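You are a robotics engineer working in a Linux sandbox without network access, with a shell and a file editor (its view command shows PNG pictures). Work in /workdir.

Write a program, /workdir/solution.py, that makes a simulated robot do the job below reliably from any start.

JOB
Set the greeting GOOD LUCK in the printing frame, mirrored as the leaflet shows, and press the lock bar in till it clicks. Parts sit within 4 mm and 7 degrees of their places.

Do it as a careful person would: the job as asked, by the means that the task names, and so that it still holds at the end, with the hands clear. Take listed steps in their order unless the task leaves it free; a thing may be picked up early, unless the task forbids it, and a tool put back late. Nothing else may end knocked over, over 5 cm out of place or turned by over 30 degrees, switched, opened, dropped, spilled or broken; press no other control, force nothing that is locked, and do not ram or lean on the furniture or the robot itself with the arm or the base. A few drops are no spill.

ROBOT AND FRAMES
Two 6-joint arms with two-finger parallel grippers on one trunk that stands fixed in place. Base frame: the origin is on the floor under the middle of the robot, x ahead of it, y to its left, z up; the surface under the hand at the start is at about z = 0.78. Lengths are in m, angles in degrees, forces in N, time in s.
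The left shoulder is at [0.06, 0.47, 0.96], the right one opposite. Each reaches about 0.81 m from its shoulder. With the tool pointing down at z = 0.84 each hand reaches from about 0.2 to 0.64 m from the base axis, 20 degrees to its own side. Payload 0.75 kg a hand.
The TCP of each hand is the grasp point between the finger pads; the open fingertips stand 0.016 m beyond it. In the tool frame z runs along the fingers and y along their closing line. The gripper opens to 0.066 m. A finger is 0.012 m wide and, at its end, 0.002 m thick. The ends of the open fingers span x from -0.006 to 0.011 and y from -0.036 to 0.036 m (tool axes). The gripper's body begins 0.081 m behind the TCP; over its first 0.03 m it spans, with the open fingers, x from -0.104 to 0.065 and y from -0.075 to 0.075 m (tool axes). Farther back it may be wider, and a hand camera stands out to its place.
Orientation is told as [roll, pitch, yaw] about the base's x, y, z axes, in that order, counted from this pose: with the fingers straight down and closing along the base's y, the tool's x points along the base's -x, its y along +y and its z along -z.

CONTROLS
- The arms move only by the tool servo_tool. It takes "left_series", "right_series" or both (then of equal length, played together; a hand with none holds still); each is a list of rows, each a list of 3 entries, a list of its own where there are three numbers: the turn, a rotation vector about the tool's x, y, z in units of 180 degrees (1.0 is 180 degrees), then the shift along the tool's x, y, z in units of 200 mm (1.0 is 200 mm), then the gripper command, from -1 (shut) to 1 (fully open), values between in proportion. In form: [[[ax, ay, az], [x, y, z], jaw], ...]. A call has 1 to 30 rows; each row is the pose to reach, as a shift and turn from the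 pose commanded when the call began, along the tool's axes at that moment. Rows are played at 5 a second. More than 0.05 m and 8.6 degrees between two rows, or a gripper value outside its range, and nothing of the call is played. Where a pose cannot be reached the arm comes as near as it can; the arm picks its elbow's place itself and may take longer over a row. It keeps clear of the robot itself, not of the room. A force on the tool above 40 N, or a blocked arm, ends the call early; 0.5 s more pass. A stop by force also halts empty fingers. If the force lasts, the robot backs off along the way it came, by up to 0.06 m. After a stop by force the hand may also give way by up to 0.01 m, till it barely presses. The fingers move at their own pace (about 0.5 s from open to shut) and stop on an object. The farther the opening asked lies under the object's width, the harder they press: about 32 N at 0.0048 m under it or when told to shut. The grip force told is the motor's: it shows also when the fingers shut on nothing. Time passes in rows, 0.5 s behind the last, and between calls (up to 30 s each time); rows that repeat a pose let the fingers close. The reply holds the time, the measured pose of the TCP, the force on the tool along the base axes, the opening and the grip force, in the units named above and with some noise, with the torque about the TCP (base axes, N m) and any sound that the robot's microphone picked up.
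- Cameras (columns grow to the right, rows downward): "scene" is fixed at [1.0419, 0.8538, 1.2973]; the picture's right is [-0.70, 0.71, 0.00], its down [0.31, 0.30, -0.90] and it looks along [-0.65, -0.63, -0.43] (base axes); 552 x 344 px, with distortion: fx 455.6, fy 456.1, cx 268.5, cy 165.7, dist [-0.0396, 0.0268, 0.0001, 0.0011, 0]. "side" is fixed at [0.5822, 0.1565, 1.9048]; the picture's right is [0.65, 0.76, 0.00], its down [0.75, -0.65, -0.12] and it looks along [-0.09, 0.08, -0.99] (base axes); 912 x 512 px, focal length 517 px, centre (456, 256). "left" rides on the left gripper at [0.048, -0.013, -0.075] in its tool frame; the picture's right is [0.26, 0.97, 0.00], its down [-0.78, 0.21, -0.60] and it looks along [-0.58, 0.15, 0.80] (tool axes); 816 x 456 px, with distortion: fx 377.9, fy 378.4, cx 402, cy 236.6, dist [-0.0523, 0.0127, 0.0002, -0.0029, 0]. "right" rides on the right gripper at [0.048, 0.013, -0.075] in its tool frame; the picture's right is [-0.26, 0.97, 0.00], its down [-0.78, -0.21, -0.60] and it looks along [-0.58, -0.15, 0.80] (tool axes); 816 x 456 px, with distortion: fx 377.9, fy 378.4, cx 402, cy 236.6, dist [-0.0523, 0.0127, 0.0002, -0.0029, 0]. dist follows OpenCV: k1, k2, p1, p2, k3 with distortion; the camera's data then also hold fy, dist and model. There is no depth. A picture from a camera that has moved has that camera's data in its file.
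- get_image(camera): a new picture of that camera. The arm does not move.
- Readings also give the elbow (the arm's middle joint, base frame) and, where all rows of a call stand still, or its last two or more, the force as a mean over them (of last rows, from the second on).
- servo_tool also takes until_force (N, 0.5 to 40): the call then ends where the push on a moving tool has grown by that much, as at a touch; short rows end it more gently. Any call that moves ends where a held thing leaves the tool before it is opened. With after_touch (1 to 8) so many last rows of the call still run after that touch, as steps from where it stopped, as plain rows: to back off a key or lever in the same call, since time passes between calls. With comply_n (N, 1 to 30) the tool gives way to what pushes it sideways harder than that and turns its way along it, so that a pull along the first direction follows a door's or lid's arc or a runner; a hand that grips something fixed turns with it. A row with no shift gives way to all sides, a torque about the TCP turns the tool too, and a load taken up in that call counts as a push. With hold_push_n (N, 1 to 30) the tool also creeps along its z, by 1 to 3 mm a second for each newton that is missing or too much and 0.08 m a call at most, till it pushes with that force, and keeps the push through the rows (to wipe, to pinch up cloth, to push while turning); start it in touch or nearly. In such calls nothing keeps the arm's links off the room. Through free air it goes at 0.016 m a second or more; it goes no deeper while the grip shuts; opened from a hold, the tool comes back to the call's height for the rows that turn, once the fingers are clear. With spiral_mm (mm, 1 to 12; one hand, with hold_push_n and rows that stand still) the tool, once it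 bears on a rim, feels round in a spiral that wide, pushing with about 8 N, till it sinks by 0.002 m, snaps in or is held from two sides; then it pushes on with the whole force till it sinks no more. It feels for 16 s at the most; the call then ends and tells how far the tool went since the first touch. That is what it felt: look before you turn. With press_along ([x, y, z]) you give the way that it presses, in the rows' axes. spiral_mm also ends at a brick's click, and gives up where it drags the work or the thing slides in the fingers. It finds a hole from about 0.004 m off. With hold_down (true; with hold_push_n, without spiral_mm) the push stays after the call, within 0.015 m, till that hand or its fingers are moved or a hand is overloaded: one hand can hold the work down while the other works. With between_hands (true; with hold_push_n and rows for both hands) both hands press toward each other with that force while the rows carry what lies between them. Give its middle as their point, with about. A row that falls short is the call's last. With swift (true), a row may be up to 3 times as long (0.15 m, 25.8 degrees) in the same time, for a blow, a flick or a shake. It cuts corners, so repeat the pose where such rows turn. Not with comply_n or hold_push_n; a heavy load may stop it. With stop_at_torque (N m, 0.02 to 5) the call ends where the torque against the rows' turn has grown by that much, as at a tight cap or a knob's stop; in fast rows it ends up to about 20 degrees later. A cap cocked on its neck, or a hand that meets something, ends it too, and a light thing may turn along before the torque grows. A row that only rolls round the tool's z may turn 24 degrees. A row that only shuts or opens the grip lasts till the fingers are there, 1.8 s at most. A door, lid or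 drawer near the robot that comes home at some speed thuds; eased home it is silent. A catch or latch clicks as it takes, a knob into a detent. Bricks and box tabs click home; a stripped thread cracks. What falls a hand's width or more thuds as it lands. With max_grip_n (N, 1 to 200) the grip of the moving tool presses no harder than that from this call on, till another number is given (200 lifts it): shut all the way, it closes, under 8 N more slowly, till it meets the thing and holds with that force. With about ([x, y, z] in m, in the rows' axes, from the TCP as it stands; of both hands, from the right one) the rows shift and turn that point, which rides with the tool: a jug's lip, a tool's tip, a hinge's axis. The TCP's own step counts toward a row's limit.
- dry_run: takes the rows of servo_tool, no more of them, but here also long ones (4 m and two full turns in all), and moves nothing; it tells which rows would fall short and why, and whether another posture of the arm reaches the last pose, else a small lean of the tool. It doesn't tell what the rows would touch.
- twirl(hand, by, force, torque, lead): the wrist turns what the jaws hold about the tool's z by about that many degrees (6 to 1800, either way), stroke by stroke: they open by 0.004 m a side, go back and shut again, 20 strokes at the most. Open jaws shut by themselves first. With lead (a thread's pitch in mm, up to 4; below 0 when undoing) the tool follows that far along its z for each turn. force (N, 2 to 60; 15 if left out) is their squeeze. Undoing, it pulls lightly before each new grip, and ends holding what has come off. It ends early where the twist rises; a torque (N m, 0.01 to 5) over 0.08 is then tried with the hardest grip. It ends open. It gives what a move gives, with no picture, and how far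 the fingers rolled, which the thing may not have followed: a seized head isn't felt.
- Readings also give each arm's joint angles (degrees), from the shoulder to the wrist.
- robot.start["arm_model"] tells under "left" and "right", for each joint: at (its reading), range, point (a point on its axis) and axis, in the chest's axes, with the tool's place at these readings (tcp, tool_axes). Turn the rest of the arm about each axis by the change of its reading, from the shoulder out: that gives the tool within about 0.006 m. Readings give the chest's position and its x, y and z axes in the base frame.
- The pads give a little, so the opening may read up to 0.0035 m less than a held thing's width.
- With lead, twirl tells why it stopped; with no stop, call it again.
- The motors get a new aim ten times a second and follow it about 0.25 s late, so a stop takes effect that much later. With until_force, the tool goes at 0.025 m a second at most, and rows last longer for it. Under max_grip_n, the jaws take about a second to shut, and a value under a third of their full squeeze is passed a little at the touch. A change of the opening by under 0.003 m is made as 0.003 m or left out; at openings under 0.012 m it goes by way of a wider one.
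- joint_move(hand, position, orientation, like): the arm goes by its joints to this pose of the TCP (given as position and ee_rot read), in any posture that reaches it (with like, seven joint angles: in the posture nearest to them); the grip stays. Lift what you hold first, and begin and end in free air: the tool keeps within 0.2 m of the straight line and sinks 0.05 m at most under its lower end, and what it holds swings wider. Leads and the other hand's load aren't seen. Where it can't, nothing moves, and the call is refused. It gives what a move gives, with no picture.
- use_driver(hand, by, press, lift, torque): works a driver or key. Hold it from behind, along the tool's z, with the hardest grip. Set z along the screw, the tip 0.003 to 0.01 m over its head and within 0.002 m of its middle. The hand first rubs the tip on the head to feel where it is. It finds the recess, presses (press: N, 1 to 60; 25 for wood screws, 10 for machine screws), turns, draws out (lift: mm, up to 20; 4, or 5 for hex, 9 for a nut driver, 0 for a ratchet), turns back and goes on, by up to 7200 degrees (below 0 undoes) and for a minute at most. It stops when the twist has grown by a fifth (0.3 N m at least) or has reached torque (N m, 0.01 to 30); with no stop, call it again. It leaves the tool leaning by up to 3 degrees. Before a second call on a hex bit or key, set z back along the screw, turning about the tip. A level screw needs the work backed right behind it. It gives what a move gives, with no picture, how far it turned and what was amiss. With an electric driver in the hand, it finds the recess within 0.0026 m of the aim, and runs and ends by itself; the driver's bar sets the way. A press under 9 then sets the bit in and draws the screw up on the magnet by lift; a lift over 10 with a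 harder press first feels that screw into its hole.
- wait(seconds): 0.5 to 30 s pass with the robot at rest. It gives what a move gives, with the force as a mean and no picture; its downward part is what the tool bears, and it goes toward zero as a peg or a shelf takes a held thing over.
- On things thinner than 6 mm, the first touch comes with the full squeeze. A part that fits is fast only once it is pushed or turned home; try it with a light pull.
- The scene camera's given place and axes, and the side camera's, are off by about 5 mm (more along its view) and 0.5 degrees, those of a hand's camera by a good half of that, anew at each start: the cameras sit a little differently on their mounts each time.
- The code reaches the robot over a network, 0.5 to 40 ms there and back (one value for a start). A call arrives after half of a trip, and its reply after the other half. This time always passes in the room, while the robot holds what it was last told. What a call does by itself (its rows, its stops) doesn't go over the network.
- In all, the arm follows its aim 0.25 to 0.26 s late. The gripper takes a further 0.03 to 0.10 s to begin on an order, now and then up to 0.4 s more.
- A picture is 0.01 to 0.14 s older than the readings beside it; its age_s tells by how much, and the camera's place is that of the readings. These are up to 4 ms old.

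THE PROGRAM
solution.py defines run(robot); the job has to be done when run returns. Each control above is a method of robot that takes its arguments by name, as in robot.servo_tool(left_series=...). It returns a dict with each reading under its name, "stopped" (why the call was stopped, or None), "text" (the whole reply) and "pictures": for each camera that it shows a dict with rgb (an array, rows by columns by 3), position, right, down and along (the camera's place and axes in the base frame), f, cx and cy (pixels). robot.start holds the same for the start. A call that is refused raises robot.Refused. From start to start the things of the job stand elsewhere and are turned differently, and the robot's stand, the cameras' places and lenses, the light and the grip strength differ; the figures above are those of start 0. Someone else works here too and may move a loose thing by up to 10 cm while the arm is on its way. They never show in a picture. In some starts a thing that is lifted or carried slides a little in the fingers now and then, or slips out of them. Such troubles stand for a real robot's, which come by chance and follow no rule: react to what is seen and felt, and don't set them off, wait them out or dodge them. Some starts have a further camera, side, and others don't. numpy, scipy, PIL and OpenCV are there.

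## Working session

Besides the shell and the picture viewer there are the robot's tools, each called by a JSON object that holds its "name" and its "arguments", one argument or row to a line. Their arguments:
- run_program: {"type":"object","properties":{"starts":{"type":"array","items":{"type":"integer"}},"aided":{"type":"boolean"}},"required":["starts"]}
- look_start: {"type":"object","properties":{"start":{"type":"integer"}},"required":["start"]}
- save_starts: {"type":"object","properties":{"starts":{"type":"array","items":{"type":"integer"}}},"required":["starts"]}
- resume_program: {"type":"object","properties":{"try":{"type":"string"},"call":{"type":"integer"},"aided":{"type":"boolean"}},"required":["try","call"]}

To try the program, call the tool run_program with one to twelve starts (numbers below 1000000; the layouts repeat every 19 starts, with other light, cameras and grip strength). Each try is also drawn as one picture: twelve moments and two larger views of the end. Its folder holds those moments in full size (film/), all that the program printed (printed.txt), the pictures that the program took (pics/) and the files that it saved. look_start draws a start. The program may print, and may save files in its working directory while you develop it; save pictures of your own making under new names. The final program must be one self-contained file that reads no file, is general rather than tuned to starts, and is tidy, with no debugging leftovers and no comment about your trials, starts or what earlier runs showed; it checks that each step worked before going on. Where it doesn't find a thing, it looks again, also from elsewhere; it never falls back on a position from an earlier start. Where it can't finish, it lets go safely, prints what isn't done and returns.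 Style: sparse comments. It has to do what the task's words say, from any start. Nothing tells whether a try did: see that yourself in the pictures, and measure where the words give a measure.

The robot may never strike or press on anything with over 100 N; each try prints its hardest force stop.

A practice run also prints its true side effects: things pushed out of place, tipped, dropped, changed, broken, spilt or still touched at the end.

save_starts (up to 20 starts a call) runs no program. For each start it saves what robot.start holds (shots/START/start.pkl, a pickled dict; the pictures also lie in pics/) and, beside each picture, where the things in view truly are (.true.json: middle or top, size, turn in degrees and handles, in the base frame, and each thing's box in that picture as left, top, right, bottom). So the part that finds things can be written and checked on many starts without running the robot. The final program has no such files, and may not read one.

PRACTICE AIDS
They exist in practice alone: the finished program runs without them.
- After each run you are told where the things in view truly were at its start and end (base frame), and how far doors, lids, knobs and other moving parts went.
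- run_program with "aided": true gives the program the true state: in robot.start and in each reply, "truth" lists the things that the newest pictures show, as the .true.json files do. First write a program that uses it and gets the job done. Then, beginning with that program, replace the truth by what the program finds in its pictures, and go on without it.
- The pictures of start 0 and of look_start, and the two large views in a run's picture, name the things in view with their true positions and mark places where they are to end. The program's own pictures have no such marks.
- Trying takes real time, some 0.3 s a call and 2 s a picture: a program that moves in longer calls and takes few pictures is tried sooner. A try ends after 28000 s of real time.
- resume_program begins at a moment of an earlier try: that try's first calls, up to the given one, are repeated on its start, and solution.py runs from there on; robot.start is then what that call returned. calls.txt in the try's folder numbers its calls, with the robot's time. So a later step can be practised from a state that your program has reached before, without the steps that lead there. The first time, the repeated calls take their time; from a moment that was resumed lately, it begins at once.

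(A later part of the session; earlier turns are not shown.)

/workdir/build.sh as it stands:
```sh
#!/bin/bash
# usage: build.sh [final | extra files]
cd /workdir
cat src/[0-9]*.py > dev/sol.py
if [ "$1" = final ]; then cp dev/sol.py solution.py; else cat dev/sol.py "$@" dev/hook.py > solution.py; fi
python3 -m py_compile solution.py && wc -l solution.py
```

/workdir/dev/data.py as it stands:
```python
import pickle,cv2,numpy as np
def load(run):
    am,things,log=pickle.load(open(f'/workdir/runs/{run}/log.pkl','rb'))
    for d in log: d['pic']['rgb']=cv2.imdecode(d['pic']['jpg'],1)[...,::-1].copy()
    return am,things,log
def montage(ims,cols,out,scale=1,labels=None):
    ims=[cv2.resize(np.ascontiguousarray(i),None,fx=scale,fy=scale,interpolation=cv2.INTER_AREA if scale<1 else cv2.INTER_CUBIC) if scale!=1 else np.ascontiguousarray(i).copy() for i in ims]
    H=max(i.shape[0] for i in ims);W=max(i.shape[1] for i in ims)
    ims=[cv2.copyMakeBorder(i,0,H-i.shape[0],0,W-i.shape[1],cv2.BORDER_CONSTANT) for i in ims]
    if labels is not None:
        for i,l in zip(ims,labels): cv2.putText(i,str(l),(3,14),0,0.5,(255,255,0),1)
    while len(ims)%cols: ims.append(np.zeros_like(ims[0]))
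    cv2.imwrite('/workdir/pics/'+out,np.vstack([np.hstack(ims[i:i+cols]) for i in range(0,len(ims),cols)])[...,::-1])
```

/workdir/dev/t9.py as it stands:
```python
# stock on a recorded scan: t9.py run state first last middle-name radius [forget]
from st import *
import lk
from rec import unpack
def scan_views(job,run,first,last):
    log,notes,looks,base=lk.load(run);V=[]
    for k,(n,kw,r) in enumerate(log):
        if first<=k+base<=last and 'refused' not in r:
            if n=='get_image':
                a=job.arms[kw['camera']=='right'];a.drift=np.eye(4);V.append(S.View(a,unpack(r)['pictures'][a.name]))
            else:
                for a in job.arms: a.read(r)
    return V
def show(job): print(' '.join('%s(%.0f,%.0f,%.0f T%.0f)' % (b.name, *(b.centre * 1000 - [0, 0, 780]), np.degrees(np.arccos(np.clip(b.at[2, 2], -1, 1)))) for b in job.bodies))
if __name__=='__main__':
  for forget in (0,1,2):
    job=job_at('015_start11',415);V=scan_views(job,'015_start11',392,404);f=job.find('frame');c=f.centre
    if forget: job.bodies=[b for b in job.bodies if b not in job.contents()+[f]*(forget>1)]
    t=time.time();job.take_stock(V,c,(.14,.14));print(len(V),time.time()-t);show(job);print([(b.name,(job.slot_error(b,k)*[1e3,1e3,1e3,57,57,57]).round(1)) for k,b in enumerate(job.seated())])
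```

```bash
cd /workdir; cat src/1_geom.py src/2_shapes.py | head -320
```

```text
"""Set GOOD LUCK, mirrored, in the printing frame and lock it.

Lengths are in metres and angles in radians. Poses are 4 x 4 matrices, often stacked.
"""
import copy
import itertools

import cv2
import numpy as np
from scipy.linalg import block_diag
from scipy.spatial.transform import Rotation

MM = 1e-3
DEG = np.pi / 180
X, Y, Z = AXES = np.eye(3)
DOWN = np.diag([-1.0, 1.0, -1.0])
TABLE_HEIGHT, TABLE_EDGE = 0.78, 0.18


class Trouble(Exception):
    """A step did not work; the job goes on after a new look at the place."""

    def __init__(self, message, place=None):
        super().__init__(message)
        self.place = place


# ---------------------------------------------------------------- geometry

def turn(vector):
    vector = np.asarray(vector, float)
    return Rotation.from_rotvec(vector.reshape(-1, 3)).as_matrix().reshape(vector.shape + (3,))


def about(axis, angle):
    return turn(np.multiply.outer(angle, axis))


def rotvec(matrix):
    return Rotation.from_matrix(matrix.reshape(-1, 3, 3)).as_rotvec().reshape(matrix.shape[:-1])


def transposed(matrix):
    return np.swapaxes(matrix, -1, -2)


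def length(vector):
    return np.linalg.norm(vector, axis=-1)


def unit(vector):
    return vector / np.maximum(length(vector), 1e-12)[..., None]


def dot(a, b):
    return (a * b).sum(-1)


def grid(*ranges):
    return np.stack(np.meshgrid(*ranges, indexing='ij'), -1).reshape(-1, len(ranges))


def pose(rotation=AXES, place=(0, 0, 0)):
    rotation, place = np.asarray(rotation, float), np.asarray(place, float)
    result = np.zeros(np.broadcast_shapes(rotation.shape[:-2], place.shape[:-1]) + (4, 4))
    result[..., :3, :3], result[..., :3, 3], result[..., 3, 3] = rotation, place, 1
    return result


def origin(at):
    return at[..., :3, 3]


def axes(at):
    return at[..., :3, :3]


def inverse(at):
    back = transposed(axes(at))
    return pose(back, -dot(back, origin(at)[..., None, :]))


def apply(at, points):
    return points @ transposed(axes(at)) + origin(at)[..., None, :]


def shifted(at, shift):
    return pose(axes(at), origin(at) + shift)


def nudged(at, step):
    """Shift by step[:3] and turn in place by step[3:], along the base axes."""
    return pose(turn(step[..., 3:6]) @ axes(at), origin(at) + step[..., :3])


def step_between(start, end):
    return np.concatenate([origin(end) - origin(start),
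                           rotvec(axes(end) @ transposed(axes(start)))], -1)


def box_distance(points, at, half):
    """The points' coordinates come first, as in (3, n)."""
    local = np.abs(np.float32(axes(at).T) @ points - np.float32(origin(at) @ axes(at))[:, None])
    local -= np.float32(half)[:, None]
    return np.sqrt((np.maximum(local, 0) ** 2).sum(0)) + np.minimum(local.max(0), 0)


def clearance(points, radii, boxes, far=0.022):
    """The smallest gap between each set of balls and the boxes, up to far."""
    gap, radii = np.full(len(points), far), np.broadcast_to(radii, points.shape[1])
    for first in range(0, len(radii), 50):
        part, sizes = np.ascontiguousarray(points[:, first:first + 50].T, np.float32), radii[first:first + 50, None]
        low, high = part.min(1) - sizes.max(), part.max(1) + sizes.max()
        for at, half in boxes:
            centre, reach = at[:3, 3:], np.abs(axes(at)) @ half[:, None] + gap
            near = np.flatnonzero(((low < centre + reach) & (high > centre - reach)).all(0))
            if len(near):
                distance = box_distance(part[..., near].reshape(3, -1), at, half).reshape(-1, len(near))
                gap[near] = np.minimum(gap[near], (distance - sizes).min(0))
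    return gap

# ---------------------------------------------------------------- shapes

# The frame's x runs along its rows and its y toward the red stripe; z = 0 is its floor.
ROWS = ('GOOD', 'LUCK')
BOARD = np.array([220, 500, 9]) * MM
LEAFLET, LEAFLET_SLOPE = np.array([304, 420, 1]) * MM, 60 * DEG
FRAME = np.array([115.4, 110, 15.8]) * MM
POCKET = np.array([91.7, 86.3, 11]) * MM
STRIPE, STRIPE_PLACE = np.array([80.2, 6]) * MM, np.array([0, 49.05, 11.3]) * MM
SPACER = np.array([90.1, 15.8, 15.8]) * MM
LOCK = np.array([90, 17.8, 11]) * MM
KNOB = np.array([27.4, 11, 10.8]) * MM
BLOCK_DEPTH, BLOCK_HEIGHT, RELIEF, STROKE = 25.35 * MM, 21 * MM, 2.3 * MM, 4.2


def arc(x, y, a, b, start, end):
    angles = np.linspace(start, end, 25) * DEG
    return list(zip(x + a * np.cos(angles), y + b * np.sin(angles)))


# Each block's width and the middle lines of its mirrored letter, in mm.
LETTERS = {
    'C': (21.8, [arc(0, 0, 7.1, 8.9, -137, 137)]),
    'D': (21.5, [[(7, -11), (7, 11)], [(7, 8.9)] + arc(0.7, 0, 7.6, 8.9, 90, 270) + [(7, -8.9)]]),
    'G': (22.4, [arc(0, 0, 7.45, 8.9, -183, 130), [(-9.4, -0.6), (-0.4, -0.6)]]),
    'K': (25, [[(8.75, -11), (8.75, 11)], [(8.75, -3), (-8.6, 9.3)], [(1.6, 1), (-8.6, -9.7)]]),
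    'L': (19.45, [[(5.95, -11), (5.95, 11)], [(5.95, -8.9), (-8, -8.9)]]),
    'O': (22.95, [arc(0, 0, 7.65, 8.9, 0, 375)]),
    'P': (20.4, [[(6.5, -11), (6.5, 11)], [(6.5, 8.9)] + arc(0.5, 3.6, 6.9, 5.3, 90, 270) + [(6.5, -1.7)]]),
    'Q': (24, [arc(0.2, 0, 8.1, 8.9, 0, 375), [(-0.4, -2.6), (-8.4, -8.7)]]),
    'T': (21, [[(-8.8, 8.9), (8.8, 8.9)], [(0, 8.9), (0, -11)]]),
    'U': (24, [[(-8.2, 11)] + arc(0, -1, 8.2, 7.9, 180, 360) + [(8.2, 11)]]),
}


def draw_letter(letter):
    """The letter at 10 px a millimetre; columns run along x and rows along y."""
    image = np.zeros((280, 280), np.uint8)
    for line in LETTERS[letter][1]:
        line = np.array(line, float)
        across = unit(np.gradient(line, axis=0))[:, ::-1] * [-1, 1] * STROKE / 2
        for k in range(len(line) - 1):
            quad = np.vstack([line[k:k + 2] + across[k:k + 2], (line[k:k + 2] - across[k:k + 2])[::-1]])
            cv2.fillConvexPoly(image, np.round(quad * 10 + 139.5).astype(np.int32), 1)
    return image


class Shape:
    """Solid boxes, and points on edges that a camera can find.

    An edge point has a place, a direction, and a normal and a span for both faces that meet there.
    A ridge shows when one of these faces does; any other edge needs both.
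    """

    def __init__(self, size):
        self.half = np.array(size) / 2
        self.solids, self.rows = [], []

    def line(self, start, end, normals=(Z, Z), spans=(0 * Z, 0 * Z), ridge=True, spacing=4 * MM):
        count = max(3, int(length(end - start) / spacing))
        for share in (np.arange(count) + 1) / (count + 1):
            self.rows.append(np.r_[start + share * (end - start), unit(end - start),
                                   np.ravel(normals), np.ravel(spans), ridge])

    def box(self, centre, size, solid=True, spacing=3.5 * MM):
        half = np.diag(size) / 2
        if solid:
            self.solids.append((np.array(centre, float), np.array(size) / 2))
        for k, a, b in itertools.product(range(3), (-1, 1), (-1, 1)):
            first, second = a * half[k - 1], b * half[k - 2]
            middle = centre + first + second
            self.line(middle - half[k], middle + half[k], (unit(first), unit(second)),
                      (-2 * second, -2 * first), spacing=spacing)
        return self

    def done(self):
        rows = np.array(self.rows)
        self.points, self.directions, self.ridges = rows[:, :3], rows[:, 3:6], rows[:, 18] > 0
        self.normals, self.spans = rows[:, 6:12].reshape(-1, 2, 3), rows[:, 12:18].reshape(-1, 2, 3)
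        self.hull = np.vstack([centre + half * grid(*[np.linspace(-1, 1, 2 + int(h / (8 * MM))) for h in half])
                               for centre, half in self.solids])
        return self


def outline(width, depth, centre):
    corners = centre + np.array([[-1, -1, 0], [1, -1, 0], [1, 1, 0], [-1, 1, 0]]) * [width, depth, 0] / 2
    return zip(corners, np.roll(corners, -1, 0))


def frame_shape():
    shape, wall = Shape(FRAME), (FRAME - POCKET) / 2
    shape.box(Z * (POCKET[2] - FRAME[2] / 2), FRAME, solid=False, spacing=4.5 * MM)
    shape.solids.append((-Z * wall[2], np.r_[FRAME[:2] / 2, wall[2]]))
    for start, end in outline(*POCKET[:2], 0 * Z):
        out, up = unit(start + end), Z * POCKET[2]
        shape.line(start + up, end + up, (Z, -out), (out * wall, -up))
        shape.line(start, end, (Z, -out), (-out * POCKET, up), ridge=False)
        shape.solids.append((out * (POCKET + wall) / 2 + up / 2,
                             np.where(out != 0, wall, np.r_[FRAME[:2], POCKET[2]]) / 2))
    for start, end in outline(*STRIPE, STRIPE_PLACE):
        shape.line(start, end)
    return shape.done()


def lock_shape():
    shape = Shape(LOCK).box(0 * Z, LOCK).box(Z * (LOCK[2] + KNOB[2]) / 2, KNOB)
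    for side in (-1, 1):
        rivet = np.c_[arc(30 * side, 0, 3, 3, 0, 360)[::3], np.full(9, 5.7)] * MM
        for start, end in zip(rivet, rivet[1:]):
            shape.rows.append(np.r_[(start + end) / 2, unit(end - start), Z, Z, np.zeros(6), True])
    return shape.done()


def block_shape(letter):
    size = np.array([LETTERS[letter][0] * MM, BLOCK_DEPTH, BLOCK_HEIGHT])
    shape = Shape(size).box(0 * Z, size)
    contours, _ = cv2.findContours(draw_letter(letter), cv2.RETR_LIST, cv2.CHAIN_APPROX_NONE)
    for contour in contours:
        points = np.c_[(contour[:, 0] - 139.5) / 10 * MM, np.full(len(contour), BLOCK_HEIGHT / 2)]
        for k in range(0, len(points), 20):
            before, here, after = points[k - 7], points[k], points[(k + 7) % len(points)]
            if unit(here - before) @ unit(after - here) > 0.9:
                along = unit(after - before)
                out = np.cross(Z, along)
                shape.rows.append(np.r_[here + Z * RELIEF, along, Z, -out, np.zeros(6), False])
                shape.rows.append(np.r_[here, along, Z, out, np.zeros(6), False])
    return shape.done()


def leaflet_shape():
    """The sheet, from its lower right corner; x runs up its slope."""
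    shape = Shape(LEAFLET)
    shape.solids.append((LEAFLET / 2, LEAFLET / 2))
    for start, end in outline(*LEAFLET[:2], LEAFLET / 2):
        shape.line(start, end, spacing=8 * MM)
    return shape.done()


def plain_shape(size, spacing=3.5 * MM):
    return Shape(size).box(0 * Z, size, spacing=spacing).done()


SHAPES = {'board': plain_shape(BOARD, 8 * MM), 'frame': frame_shape(), 'spacer': plain_shape(SPACER),
          'leaflet': leaflet_shape(), 'lock': lock_shape(), 'block': plain_shape([22.7 * MM] * 3),
          **{letter: block_shape(letter) for letter in LETTERS}}

# How far a pose may be off: shift and turn.
FIXED = np.repeat([0.05 * MM, 0.02 * DEG], 3)
SEEN = np.repeat([0.7 * MM, 1.5 * DEG], 3)
LOOSE = np.repeat([4 * MM, 10 * DEG], 3)
SOUGHT = np.r_[4 * MM, 4 * MM, MM, 3 * DEG, 3 * DEG, 10 * DEG]
STANDING = np.r_[0.7 * MM, 0.7 * MM, 0.2 * MM, 0.2 * DEG, 0.2 * DEG, 1.5 * DEG]
SLIDING = np.r_[3 * MM, 3 * MM, 0.2 * MM, 0.1 * DEG, 0.1 * DEG, 4 * DEG]
HELD = np.r_[MM, 0.4 * MM, MM, 0.7 * DEG, 1.5 * DEG, 0.7 * DEG]
SLIPPED = np.r_[4 * MM, 0.4 * MM, 4 * MM, 1.5 * DEG, 10 * DEG, DEG]


class Body:
    """A thing with its pose. A 'block' is one whose letter is not known yet."""

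    def __init__(self, name, at, doubt=LOOSE):
        self.name, self.shape, self.stretch = name, SHAPES.get(name), np.ones(3)
        self.elastic = name == 'block'
        self.expect(at, doubt)

    def expect(self, at, doubt, along=AXES, carrier=None):
        self.at, self.doubt, self.doubt_axes, self.carrier = at, doubt, along, carrier
        self.anchor = inverse(carrier.at) @ at if carrier else at

    @property
    def expected(self):
        return self.carrier.at @ self.anchor if self.carrier else self.anchor

    def relabel(self, turned):
        """The same box in the same place, with other axes."""
        self.stretch = self.stretch @ np.abs(turned)
        self.expect(self.at @ pose(turned), self.doubt)

    @property
    def centre(self):
        return origin(self.at)

    @property
    def half(self):
        return self.shape.half * self.stretch

    @property
    def hull(self):
        return self.shape.hull * self.stretch

    def boxes(self, at=None):
        at = self.at if at is None else at
        return [(at @ pose(place=centre), half * self.stretch) for centre, half in self.shape.solids]
```

```bash
cd /workdir; cat src/4_vision.py; cat dev/t19.py dev/t20.py dev/scans.py
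```

```text
# ---------------------------------------------------------------- measuring in pictures

def sample(image, pixels, method=cv2.INTER_LINEAR):
    pixels = pixels.astype(np.float32)
    return cv2.remap(image, pixels[..., 0], pixels[..., 1], method, borderMode=cv2.BORDER_REPLICATE)


class View:
    """A picture of a hand camera, and where that camera was."""

    def __init__(self, arm, picture):
        self.arm, self.q, self.opening = arm, arm.q, arm.opening
        self.image = picture['rgb'].astype(np.float32) / 255
        self.focus = np.array([picture['f'], picture.get('fy', picture['f'])])
        self.centre = np.array([picture['cx'], picture['cy']])
        self.distortion = np.array(picture.get('dist', np.zeros(5)), float)
        self.at, self.expected = arm.hand() @ arm.camera_in_hand, arm.camera(arm.q)
        self.doubt = np.repeat([MM, 0.2 * DEG], 3)
        tone = cv2.blur(np.sqrt(self.image + 0.01), (3, 1))
        self.grain = max(np.median(length(tone[2::8] - tone[:-2:8])), 0.005)
        self.edge_maps = None
        self.mask_hand()

    def mask_hand(self):
        hidden = np.zeros(self.image.shape[:2], np.uint8)
        wedge = [[x, y, z] for z, back, front, *ys in FINGER for x in (back, front) for y in ys]
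        knuckle = [[x * MM, y * MM, z * MM] for x, z in arc(17, -68, 11, 11, -70, 110) for y in (6, 29)]
        parts = [(points + Y * self.opening / 2) * [1, side, 1] for points in (wedge, knuckle) for side in (-1, 1)]
        for points in parts:
            local = apply(inverse(self.arm.camera_in_hand), points)
            local = ((local + local[:, None]) / 2).reshape(-1, 3)
            cv2.fillConvexPoly(hidden, cv2.convexHull(self.pixels(local).astype(np.int32)), 1)
        self.free = 1 - cv2.dilate(hidden, np.ones((7, 7)))
        self.free[:4] = self.free[-4:] = self.free[:, :4] = self.free[:, -4:] = 0

    def pixels(self, local):
        flat = local[..., :2] / np.maximum(local[..., 2:], MM)
        x, y = flat[..., 0], flat[..., 1]
        k1, k2, p1, p2, k3 = self.distortion
        r = np.minimum(x * x + y * y, 2)
        bend = 1 + r * (k1 + r * (k2 + r * k3))
        tight = r < 2
        return np.stack([x * bend + tight * (2 * p1 * x * y + p2 * (r + 2 * x * x)),
                         y * bend + tight * (2 * p2 * x * y + p1 * (r + 2 * y * y))], -1) * self.focus + self.centre

    def local(self, points):
        return (points - origin(self.at)) @ axes(self.at)

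    def project(self, points):
        return self.pixels(self.local(points))

    def shows(self, pixels):
        height, width = self.free.shape
        return self.free[np.clip(pixels[..., 1], 0, height - 1).astype(int),
                         np.clip(pixels[..., 0], 0, width - 1).astype(int)] > 0

    def rays(self, pixels):
        flat = cv2.undistortPoints(((pixels - self.centre) / self.focus)[:, None], AXES, self.distortion)[:, 0]
        return np.c_[flat, np.ones(len(flat))]

    def hidden(self, points, bodies, own=None):
        result = np.zeros(len(points), bool)
        eye, middle = origin(self.at), points.mean(0)
        sight = unit(middle - eye)
        for body in bodies:
            if (length(np.cross(body.centre - eye, sight))
                    > length(body.half) + length(points - middle).max() + 10 * MM):
                continue
            grow = 0.4 * MM if body is not own and body.name not in ('board', 'frame') else -0.3 * MM
            for at, half in body.boxes():
                start, way = (points - origin(at)) @ axes(at), (eye - points) @ axes(at) + 1e-12
                low, high = (-half - grow - start) / way, (half + grow - start) / way
                leaves = np.maximum(low, high).min(1)
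                result |= (leaves > np.minimum(low, high).max(1)) & (leaves > 0.005)
        return result

    def edges(self, body, others):
        """The body's edge points in sight: their numbers, pixels and normals in the picture."""
        shape, turned = body.shape, axes(body.at).T
        own = shape.points * body.stretch
        points = apply(body.at, own)
        slant = dot(shape.normals, unit((origin(self.at) - body.centre) @ turned.T - own)[:, None])
        facing, pixels = slant > 0, self.project(points)
        seen = np.flatnonzero(np.where(shape.ridges, facing.any(1), (slant > [0.4, 0]).all(1)) & self.shows(pixels))
        if len(seen):
            seen = seen[~self.hidden(points[seen], {body, *others}, body)]
        points, pixels = points[seen], pixels[seen]
        along = self.project(points + 0.1 * MM * shape.directions[seen] @ turned) - pixels
        normals = unit(along)[:, ::-1] * [-1, 1]
        spans = shape.spans[seen] @ turned
        widths = np.abs(dot(self.project(points[:, None] + spans) - pixels[:, None], normals[:, None]))
        clear = ((~facing[seen] | (widths > 3.5) | ~spans.any(-1)).all(1)
                 & (length(along) * self.local(points)[:, 2] > 0.025 * MM * self.focus[0]))
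        return seen[clear], pixels[clear], normals[clear]

    def profiles(self, pixels, normals, reach):
        """Offsets across the edges, with the contrast there as seen and in linear light."""
        steps = np.arange(-reach - 2, reach + 2.1, 0.5)
        line = pixels[:, None] + steps[:, None] * normals[:, None]
        along = (normals[:, ::-1] * [1, -1])[:, None]
        colours = sum(sample(self.image, line + k * along, cv2.INTER_CUBIC) for k in (-1.2, 0, 1.2)).clip(0) / 3
        tone, light = np.sqrt(colours + 0.01), colours ** 2.2
        return ((steps[3:] + steps[:-3]) / 2, length(tone[:, 3:] - tone[:, :-3]) / self.grain,
                length(light[:, 3:] - light[:, :-3]))

    def find_edges(self, pixels, normals, reach):
        """The offset of the likeliest edge near each point, and how clear it is (0 to 1)."""
        offsets, contrast, light = self.profiles(pixels, normals, reach)
        inner = contrast[:, 2:-2]
        peaks = (inner >= contrast[:, 1:-3]) & (inner > contrast[:, 3:-1])
        score = peaks * np.minimum(inner, 10 + 0.1 * inner) * np.exp(-(offsets[2:-2] / reach) ** 2)
        rows, best = np.arange(len(pixels)), score.argmax(1) + 2
        clear = np.clip((contrast[rows, best] - 1.8) / 4, 0, 1) * (score.max(1) > 0)
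        best += np.argmax([light[rows, best + k] for k in (-1, 0, 1)], 0) - 1
        a, b, c = (light[rows, best + k] for k in (-1, 0, 1))
        return offsets[best] + np.clip(0.25 * (a - c) / np.minimum(a - 2 * b + c, -1e-9), -0.5, 0.5), clear

    def slopes(self, points, normals):
        """How far a pixel moves along its normal when its point moves."""
        local = self.local(points)
        return (np.c_[normals, -dot(normals, local[:, :2]) / local[:, 2]]
                * self.focus[0] / local[:, 2:] @ axes(self.at).T)


def levers(slopes, points, centre):
    return np.c_[slopes, np.cross(points - centre, slopes)]


class Fit:
    """One least-squares step for the poses of views and bodies, and for the arms' calibration."""

    def __init__(self, views, bodies=(), arms=()):
        self.views, self.bodies, self.arms = views, bodies, arms
        things = [*views, *bodies, *arms]
        sizes = [6] * len(views) + [9] * len(bodies) + [len(Arm.SPREAD)] * len(arms)
        self.columns = dict(zip(things, np.split(np.arange(sum(sizes)), np.cumsum(sizes))))
        self.matrix, self.pull = np.zeros((sum(sizes),) * 2), np.zeros(sum(sizes))

    def add(self, errors, weights, *terms):
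        terms = [(self.columns[thing][:slope.shape[1]], slope) for thing, slope in terms if thing in self.columns]
        if terms:
            columns, slopes = (np.hstack(part) for part in zip(*terms))
            self.matrix[np.ix_(columns, columns)] += slopes.T @ (slopes * weights[:, None])
            self.pull[columns] += slopes.T @ (weights * errors)

    def solve(self):
        for view in self.views:
            if view.arm in self.arms:
                model = view.arm.camera(view.q)
                tweaks = view.arm.calibration + 1e-5 * np.eye(len(Arm.SPREAD))
                slopes = step_between(model, view.arm.camera(view.q, tweaks)).T / 1e-5
                self.add(step_between(view.at, model), np.repeat([0.25 * MM, 0.05 * DEG], 3) ** -2,
                         (view, np.eye(6)), (view.arm, -slopes))
            else:
                self.add(step_between(view.at, view.expected), view.doubt ** -2, (view, np.eye(6)))
        for body in self.bodies:
            doubt = np.r_[body.doubt, [0.06 if body.elastic else 1e-5] * 3]
            slopes, lever = block_diag(body.doubt_axes.T, body.doubt_axes.T, AXES), np.eye(6)
            if body.carrier:
                lever[:3] = levers(AXES, body.centre, body.carrier.centre)
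            self.add(slopes @ np.r_[step_between(body.at, body.expected), (1 - body.stretch) * body.elastic], doubt ** -2,
                     (body, slopes), (body.carrier, -slopes[:, :6] @ lever))
        for arm in self.arms:
            self.add(-arm.calibration, Arm.SPREAD ** -2, (arm, np.eye(len(Arm.SPREAD))))
        step = np.linalg.solve(self.matrix, self.pull)
        for thing in [*self.views, *self.bodies]:
            thing.at = nudged(thing.at, step[self.columns[thing]])
        for body in self.bodies:
            body.stretch = body.stretch + step[self.columns[body][6:]]
        for arm in self.arms:
            arm.calibration = arm.calibration + step[self.columns[arm]]


def match_features(views):
    """Pairs of views with the rays along which both see the same spots."""
    sift, found = cv2.SIFT_create(700, contrastThreshold=0.02), []
    for view in views:
        grey = np.sqrt(view.image.mean(2))
        points, codes = sift.detectAndCompute((grey * 255).astype(np.uint8), cv2.erode(view.free, np.ones((13, 13))))
        if len(points) > 10:
            found.append((view, view.rays(np.array([point.pt for point in points]) - 0.25),
                          np.sqrt(codes / codes.sum(1, keepdims=True))))
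    pairs = []
    for (a, rays_a, codes_a), (b, rays_b, codes_b) in itertools.combinations(found, 2):
        distance = 2 - 2 * codes_a @ codes_b.T
        best, two = distance.argmin(1), np.partition(distance, 1, axis=1)
        good = (two[:, 0] < 0.65 * two[:, 1]) & (distance.argmin(0)[best] == np.arange(len(best)))
        if good.sum() >= 5:
            pairs.append((a, b, rays_a[good], rays_b[best[good]]))
    return pairs


def add_features(fit, pairs, slack):
    """Rays to one spot meet, and mostly near the table's top."""
    for a, b, *rays in pairs:
        rays = [ray @ axes(view.at).T for view, ray in zip((a, b), rays)]
        leans = [ray / np.minimum(ray[:, 2:], -0.1) for ray in rays]
        hits = [origin(view.at) + lean * (TABLE_HEIGHT + 6 * MM - view.at[2, 3]) for view, lean in zip((a, b), leans)]
        parallax, apart = leans[0] - leans[1], hits[1] - hits[0]
        ways = [np.cross(Z, unit(parallax)), unit(parallax)]
        doubts = [slack, np.hypot(slack, 15 * MM * length(parallax))]
        errors = [dot(apart, way) for way in ways]
        trust = (1 + (errors[0] / doubts[0]) ** 2 + (errors[1] / doubts[1]) ** 2) ** -2
        for way, error, share in zip(ways, errors, (0.2, 0.2 * (slack > 3 * MM))):
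            slopes = [levers(way - Z * dot(way, lean)[:, None], hit, origin(view.at))
                      for view, lean, hit in zip((a, b), leans, hits)]
            fit.add(error, share * trust / slack ** 2, (a, slopes[0]), (b, -slopes[1]))


def calibrate(views, pairs):
    arms = list(dict.fromkeys(view.arm for view in views))
    for slack in np.repeat([60, 30, 15, 8, 4, 2, 1, 0.5], 3) * MM:
        fit = Fit(views, arms=arms)
        add_features(fit, pairs, slack)
        fit.solve()


def refine(views, bodies, others=(), reaches=(5, 3, 2), cameras=False, arms=(), pairs=()):
    """Moves the bodies, and the cameras if asked, till the bodies' edges lie on the pictures'."""
    everything = {*bodies, *others}
    for reach in reaches:
        matches = []
        for view, body in itertools.product(views, bodies):
            seen, pixels, normals = view.edges(body, everything)
            if len(seen):
                offsets, clear = view.find_edges(pixels, normals, reach)
                matches.append((view, body, seen, pixels + offsets[:, None] * normals, normals, clear))
        for slack in (reach / 2, reach / 3):
            fit = Fit(views if cameras else [], bodies, arms)
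            add_features(fit, pairs, 0.5 * MM)
            for view, body, seen, found, normals, clear in matches:
                own = body.shape.points[seen]
                points = apply(body.at, own * body.stretch)
                errors, slopes = dot(found - view.project(points), normals), view.slopes(points, normals)
                fit.add(errors, clear / (1 + (errors / slack) ** 2) ** 2,
                        (view, -levers(slopes, points, origin(view.at))),
                        (body, np.c_[levers(slopes, points, body.centre), slopes @ axes(body.at) * own]))
            fit.solve()


def edge_hits(views, body, others):
    """For each of the body's edge points in sight, whether it lies on an edge (0 to 1)."""
    hits = [[]]
    for view in views:
        seen, pixels, normals = view.edges(body, others)
        if len(seen):
            offsets, clear = view.find_edges(pixels, normals, 2)
            hits.append(np.minimum(3 * clear, 1) * (np.abs(offsets) < 1))
    return np.concatenate(hits)


def support(views, body, others):
    """The share of the body's edge points in sight that lie on an edge, and their number."""
    hits = edge_hits(views, body, others)
    return hits.sum() / max(len(hits), 1), len(hits)


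def best_step(views, bodies, others, steps, centre):
    """Which of the steps, about the centre, best brings the bodies onto edges; short ones are preferred."""
    score = -3 * length(steps / (np.abs(steps).max(0) + 1e-9)) ** 2
    for view, body in itertools.product(views, bodies):
        seen, pixels, normals = view.edges(body, {*bodies, *others})
        if len(seen):
            points = apply(body.at, body.shape.points[seen] * body.stretch)
            moves = levers(view.slopes(points, normals), points, centre) @ steps.T
            offsets, contrast, _ = view.profiles(pixels, normals, min(np.ceil(np.abs(moves).max()), 40))
            ridge = contrast >= cv2.dilate(contrast, np.ones((1, 5)))
            gain = cv2.dilate((ridge * np.clip((contrast - 1.8) / 6, 0, 1)).astype(np.float32), np.ones((1, 5)))
            gain = cv2.GaussianBlur(gain, (9, 1), 2)
            index = np.clip(np.round((moves - offsets[0]) * 2), 0, len(offsets) - 1).astype(int)
            score = score + np.take_along_axis(gain, index, 1).sum(0)
    return steps[score.argmax()]


def find_fingers(arm, views):
    """Measures where the camera sits relative to the fingertips, from their outline."""
    view = copy.copy(views[0])
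    view.image = np.median([other.image for other in views], 0)
    view.free = np.ones_like(view.free)
    view.at = view.expected = arm.camera_in_hand
    view.doubt = np.repeat([3 * MM, 0.3 * DEG], 3)
    fingers = Body('fingers', np.eye(4), FIXED)
    fingers.shape = shape = Shape(Z)
    opening = np.mean([other.opening for other in views])
    for side in (-1, 1):
        def corner(z, x, y):
            section = finger_section(z * MM)
            return np.array([section[x], side * (section[y] + opening / 2), z * MM])
        for start, end in (((0, 1, 3), (-22, 1, 3)), ((0, 0, 2), (-37, 0, 2)), ((0, 0, 2), (0, 1, 2))):
            shape.line(corner(*start), corner(*end), (-Z, -Z), spacing=1.5 * MM)
    shape.solids.append((Z, 0 * Z))
    shape.done()
    for reach in (6, 2):
        steps = grid(*[np.linspace(-reach, reach, 13) * MM] * 3, [0], [0], [0])
        view.at = shifted(view.at, -best_step([view], [fingers], [], steps, 0 * Z)[:3])
    refine([view], [fingers], [], (6, 4, 3, 2, 2), cameras=True)
    if support([view], fingers, [])[0] > 0.7:
        arm.camera_in_hand = view.at
        for other in views:
            other.mask_hand()
        return True
    return False

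# t19.py run state first last x y radius [drop name]
from t9 import *
from data import montage
import cv2
run=sys.argv[1];st,a,b=map(int,sys.argv[2:5]);c=np.r_[float(sys.argv[5]),float(sys.argv[6]),795]/1000;r=float(sys.argv[7])
job=job_at(run,st);V=scan_views(job,run,a,b)
if len(sys.argv)>8: job.bodies=[x for x in job.bodies if S.length(x.centre[:2]-c[:2])>float(sys.argv[8]) or x.name=='board']
fb=S.find_block;se=S.search
def find_block(v,ce,o):
    t=time.time();x=fb(v,ce,o);print('cand',(ce*1000).round(),x and (x.name,(x.centre*1000).round()),L,'%.1fs'%(time.time()-t));L.clear();return x
L=[]
def search(*a,**k):
    x=se(*a,**k);L.append(round(float(x[1]),2));return x
S.find_block,S.search=find_block,search
t=time.time();job.take_stock(V,c,(2*r,2*r));print(len(V),time.time()-t);show(job)
ims=[lk.draw(v,job.bodies) for v in V]
ch=S.Chart(V,c,(2*r,2*r),.0015);raised,tops=ch.relief(.78);col=np.exp(ch.colours(.802))
im=np.hstack([np.dstack([np.clip(raised*600,0,255)]*3),np.clip(col*255,0,255)]).astype(np.uint8)
ims.append(cv2.resize(im,(816,456)))
montage(ims,3,'m.png',.7,list('123456'))
from scans import *
def stats(V,b,others):
    H,A=[],[]
    for v in V:
        seen,px,nr=v.edges(b,others)
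        if len(seen):
            o,c=v.find_edges(px,nr,2);H.append(np.minimum(3*c,1)*(np.abs(o)<1));A.append(np.abs(b.shape.directions[seen]).argmax(1))
    H,A=np.concatenate(H),np.concatenate(A);return len(H),np.sort([H[A==k].mean() if (A==k).sum()>3 else np.nan for k in range(3)])
for run in sys.argv[1:]:
    seen=[]
    for n,k in stocks(run):
        s=setup(run,n,k)
        if not s: continue
        job,V,c,size,T=s
        if sum(S.length(c-x)<.015 for x in seen)>1: continue
        seen.append(c);info={}
        rel=S.Chart.relief;fb=S.find_block;pol=S.polish;RR={}
        def relief(self,f): r=rel(self,f);RR['c'],RR['r']=self,r[0];return r
        def find_block(v,ce,o):
            x=fb(v,ce,o);ch=RR['c'];ra=RR['r'][tuple(np.round((ce[:2]-ch.corner)/ch.cell).astype(int))]
            if x: info[x]=[ra,S.support(S.nearest_views(v,x.centre),x,o)[0]]
            return x
        def polish(v,b,o):
            sh=pol(v,b,o)
            if b in info:
                t,d=nearest(T,b);N,ax=stats(v,b,o);rd=S.read_face(V,b,S.AXES,[x for x in o if x is not b]) if b.name!='block' else None
                sl=max(S.unit(S.origin(x.at)-b.centre)@b.at[:3,2] for x in V)
                print('R',run,n,k,b.name,t['name'].replace(' ','_'),'%.0f'%d,t.get('tilt'),'%.2f %.2f %.2f'%(*info[b],sh),N,'%.2f %.2f'%tuple(ax[:2]),'%.0f'%((S.apply(b.at,b.hull)[:,2].min()-.78)*1000),'%.2f %.2f'%(rd[0] if rd else 0,sl),'%.0f %.0f'%tuple(b.centre[:2]*1000),flush=True)
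            return sh
        S.Chart.relief,S.find_block,S.polish=relief,find_block,polish
        job.take_stock(V,c,size)
        S.Chart.relief,S.find_block,S.polish=rel,fb,pol
        miss=[t['name'] for t in T if (t['name'] in S.LETTERS or t['name'] in S.PARTS or t['name']=='frame') and (np.abs(np.array(t['centre'])-c)[:2]<np.array(size)/2-.012).all() and min(S.length(b.centre-t['centre']) for b in job.bodies)>.014]
        print('S',run,n,k,size,'missing',miss,flush=True)
from t9 import *
import re,os
def short(nm): return nm[7].upper() if nm.startswith('letter') else {'printing frame':'frame','project board':'board','spacer bar':'spacer','lock bar':'lock'}.get(nm,nm)
def stocks(run):
    out=[]
    for l in open(f'/workdir/runs/{run}/trace.txt'):
        m=re.match(r' *(\d+) +\d+ stock \d+s (\d+)',l)
        if m: out.append((int(m[1]),int(m[2])))
    return out
def setup(run,n,k):
    log,notes,looks,base=lk.load(run)
    states=sorted(int(f.split('_')[-1][:-4]) for f in glob.glob(f'/workdir/runs/{run}/state_*.pkl'))
    after=[s for s in states if s>=n]
    if not after: return None
    job=job_at(run,after[0]);pics=[i+base for i,c in enumerate(log) if c[0]=='get_image' and i+base<=n][-k:]
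    V=scan_views(job,run,pics[0]-1,n);T={}
    for i in pics:
        for t in log[i-base][2].get('truth',[]): T[short(t['name']),tuple(t['centre'])]=dict(t,name=short(t['name']))
    board=job.find('board')
    if k>8: c,size=board.centre+[.02,0,0],(.4,.68);job.bodies=[board]
    else:
        hits=[];hs=[]
        for v in V:
            d=v.at[:3,:3]@S.about(S.X,6*S.DEG)[:,2];t=(.795-v.at[2,3])/d[2];hits.append(v.at[:3,3]+t*d);hs.append(t)
        c=np.mean(hits,0);r=.04 if np.mean(hs)<.22 else .12;size=(2*r,2*r)
        job.bodies=[b for b in job.bodies if b.name!='block' and not (b.name in S.LETTERS and b.at[2,2]<.95 and (np.abs(b.centre-c)[:2]<r).all())]
    return job,V,c,size,list(T.values())
def nearest(T,b):
    t=min(T,key=lambda t:np.linalg.norm(np.array(t['centre'])-b.centre));return t,np.linalg.norm(np.array(t['centre'])-b.centre)*1000
```

```bash
cd /workdir; ./build.sh; cd dev; export OMP_NUM_THREADS=1; (python3 t20.py 017_start46 017_start38 017_start48 > o1.txt 2>&1 &) ; timeout 560 python3 t20.py 017_start52 017_start54 017_start39 > o2.txt 2>&1; cat o1.txt o2.txt | grep -c .; cat o1.txt o2.txt | awk '$1=="R" && ($5!=$6 || $7>6)' | cut -c1-110; cat o1.txt o2.txt | grep '^S' | grep -v '\[\]'
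```

```text
2122 solution.py
106
R 017_start46 63 26 P P 7 0 0.63 0.93 0.93 541 0.88 0.95 10 0.96 0.97 459 -316
R 017_start46 63 26 O O 8 23 0.63 0.67 0.84 585 0.68 0.85 1 0.95 0.91 515 -339
R 017_start46 63 26 K K 7 24 0.61 0.59 0.92 449 0.89 0.94 1 0.95 0.91 347 -369
R 017_start46 63 26 block palette_tile 88 0 0.33 0.40 0.51 163 0.09 0.77 -11 0.00 0.92 602 -421
R 017_start46 161 5 block O 7 90 0.59 0.97 0.97 192 0.93 0.99 9 0.00 1.00 414 -164
R 017_start46 161 5 block G 37 0 0.38 0.56 0.62 59 0.35 0.74 4 0.00 0.99 533 -144
R 017_start46 161 5 block C 77 0 0.19 0.46 0.63 107 0.53 0.61 -4 0.00 1.00 552 -189
R 017_start46 172 5 O O 7 90 0.66 0.94 0.94 219 0.89 0.93 9 0.79 0.57 414 -164
R 017_start46 172 5 block O 49 0 0.36 0.60 0.60 147 0.55 0.64 6 0.00 0.99 551 -75
R 017_start38 63 26 Q Q 8 0 0.75 0.91 0.91 556 0.74 0.91 9 0.95 0.99 280 158
R 017_start38 63 26 L L 7 0 0.74 0.91 0.91 412 0.75 0.92 9 0.92 0.98 273 85
R 017_start38 63 26 T T 9 0 0.72 0.89 0.89 486 0.70 0.92 10 0.96 0.99 344 159
R 017_start38 63 26 U U 8 0 0.67 0.88 0.88 593 0.72 0.87 10 0.98 1.00 360 123
R 017_start38 63 26 C C 10 0 0.65 0.88 0.88 447 0.81 0.87 10 0.97 1.00 336 238
R 017_start38 63 26 block D 9 90 0.48 0.87 0.87 224 0.79 0.84 0 0.00 0.99 483 32
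R 017_start38 131 5 block D 9 90 0.46 0.71 0.72 204 0.50 0.78 -1 0.00 1.00 483 32
R 017_start38 156 5 block D 7 90 0.45 0.70 0.70 192 0.60 0.65 9 0.00 1.00 263 3
R 017_start48 63 26 block K 5 90 0.53 0.75 0.87 277 0.74 0.89 0 0.00 0.99 478 -97
R 017_start48 63 26 block O 5 90 0.49 0.93 0.93 262 0.86 0.96 1 0.00 1.00 475 -205
R 017_start48 63 26 block D 5 90 0.48 0.61 0.81 242 0.69 0.85 3 0.00 0.49 481 171
R 017_start52 62 26 block C 2 90 0.43 0.76 0.89 290 0.75 0.91 0 0.00 0.99 479 102
R 017_start52 249 5 block C 3 90 0.31 0.59 0.70 192 0.62 0.72 -0 0.00 0.99 480 101
R 017_start52 277 5 block C 3 90 0.54 0.82 0.86 192 0.73 0.86 11 0.00 1.00 363 31
R 017_start54 63 26 block U 4 89 0.47 0.57 0.62 300 0.54 0.62 5 0.00 0.89 539 251
R 017_start54 158 5 L U 5 89 0.61 0.58 0.68 154 0.49 0.72 4 0.50 0.57 538 247
R 017_start54 171 5 block U 1 89 0.61 0.85 0.85 124 0.71 0.86 -0 0.00 1.00 538 250
R 017_start39 63 26 block L 3 90 0.50 0.81 0.85 184 0.73 0.89 -4 0.00 0.99 329 279
R 017_start39 63 26 block D 1 90 0.46 0.81 0.85 138 0.72 0.82 -1 0.00 0.99 487 -281
R 017_start39 63 26 block ink_pad 34 0 0.37 0.58 0.61 344 0.44 0.60 0 0.00 0.87 610 202
S 017_start54 63 26 (0.4, 0.68) missing ['U']
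```

```bash
cd /workdir/dev; sleep 120; cat o1.txt o2.txt | awk '$1=="R" && $5!="block"' | awk '{print $16, $17, $11, $5, $6, $7, $8, $2, $3}' | sort -n | head -24;  cat o1.txt o2.txt | awk '$1=="R" && $5=="block"' | awk '{print $11, $13, $9, $6, $7, $8, $2, $3}' | sort -n | head -30; pgrep -f t20
```

```text
0.50 0.57 0.68 L U 5 89 017_start54 158
0.75 0.48 0.78 K K 5 90 017_start48 167
0.75 0.57 0.81 D D 5 90 017_start48 155
0.77 0.63 0.77 D D 2 90 017_start39 153
0.79 0.57 0.94 O O 7 90 017_start46 172
0.81 0.65 0.89 O O 5 90 017_start48 179
0.86 0.98 0.97 L L 6 0 017_start46 63
0.90 0.61 0.85 L L 3 90 017_start39 142
0.92 0.91 0.86 O O 1 24 017_start54 63
0.92 0.98 0.91 L L 7 0 017_start38 63
0.93 0.84 0.83 U U 1 29 017_start52 62
0.93 0.89 0.84 G G 1 24 017_start39 63
0.93 0.99 0.89 P P 1 0 017_start54 63
0.93 0.99 0.90 L L 2 0 017_start52 62
0.94 0.97 0.85 P P 2 0 017_start39 63
0.94 0.98 0.94 D D 5 0 017_start46 63
0.94 0.98 0.94 L L 5 0 017_start48 63
0.94 0.99 0.92 O O 1 24 017_start54 158
0.94 0.99 0.93 O O 1 24 017_start54 171
0.94 1.00 0.94 G G 6 0 017_start46 63
0.95 0.91 0.84 O O 8 23 017_start46 63
0.95 0.91 0.92 K K 7 24 017_start46 63
0.95 0.99 0.90 G G 1 0 017_start54 63
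0.95 0.99 0.91 Q Q 8 0 017_start38 63
0.51 0.09 0.33 palette_tile 88 0 017_start46 63
0.60 0.55 0.36 O 49 0 017_start46 172
0.61 0.44 0.37 ink_pad 34 0 017_start39 63
0.62 0.35 0.38 G 37 0 017_start46 161
0.62 0.54 0.47 U 4 89 017_start54 63
0.63 0.53 0.19 C 77 0 017_start46 161
0.70 0.60 0.45 D 7 90 017_start38 156
0.70 0.62 0.31 C 3 90 017_start52 249
0.72 0.50 0.46 D 9 90 017_start38 131
0.81 0.69 0.48 D 5 90 017_start48 63
0.85 0.71 0.61 U 1 89 017_start54 171
0.85 0.72 0.46 D 1 90 017_start39 63
0.85 0.73 0.50 L 3 90 017_start39 63
0.86 0.73 0.54 C 3 90 017_start52 277
0.87 0.74 0.53 K 5 90 017_start48 63
0.87 0.79 0.48 D 9 90 017_start38 63
0.89 0.75 0.43 C 2 90 017_start52 62
0.93 0.86 0.49 O 5 90 017_start48 63
0.97 0.93 0.59 O 7 90 017_start46 161
```

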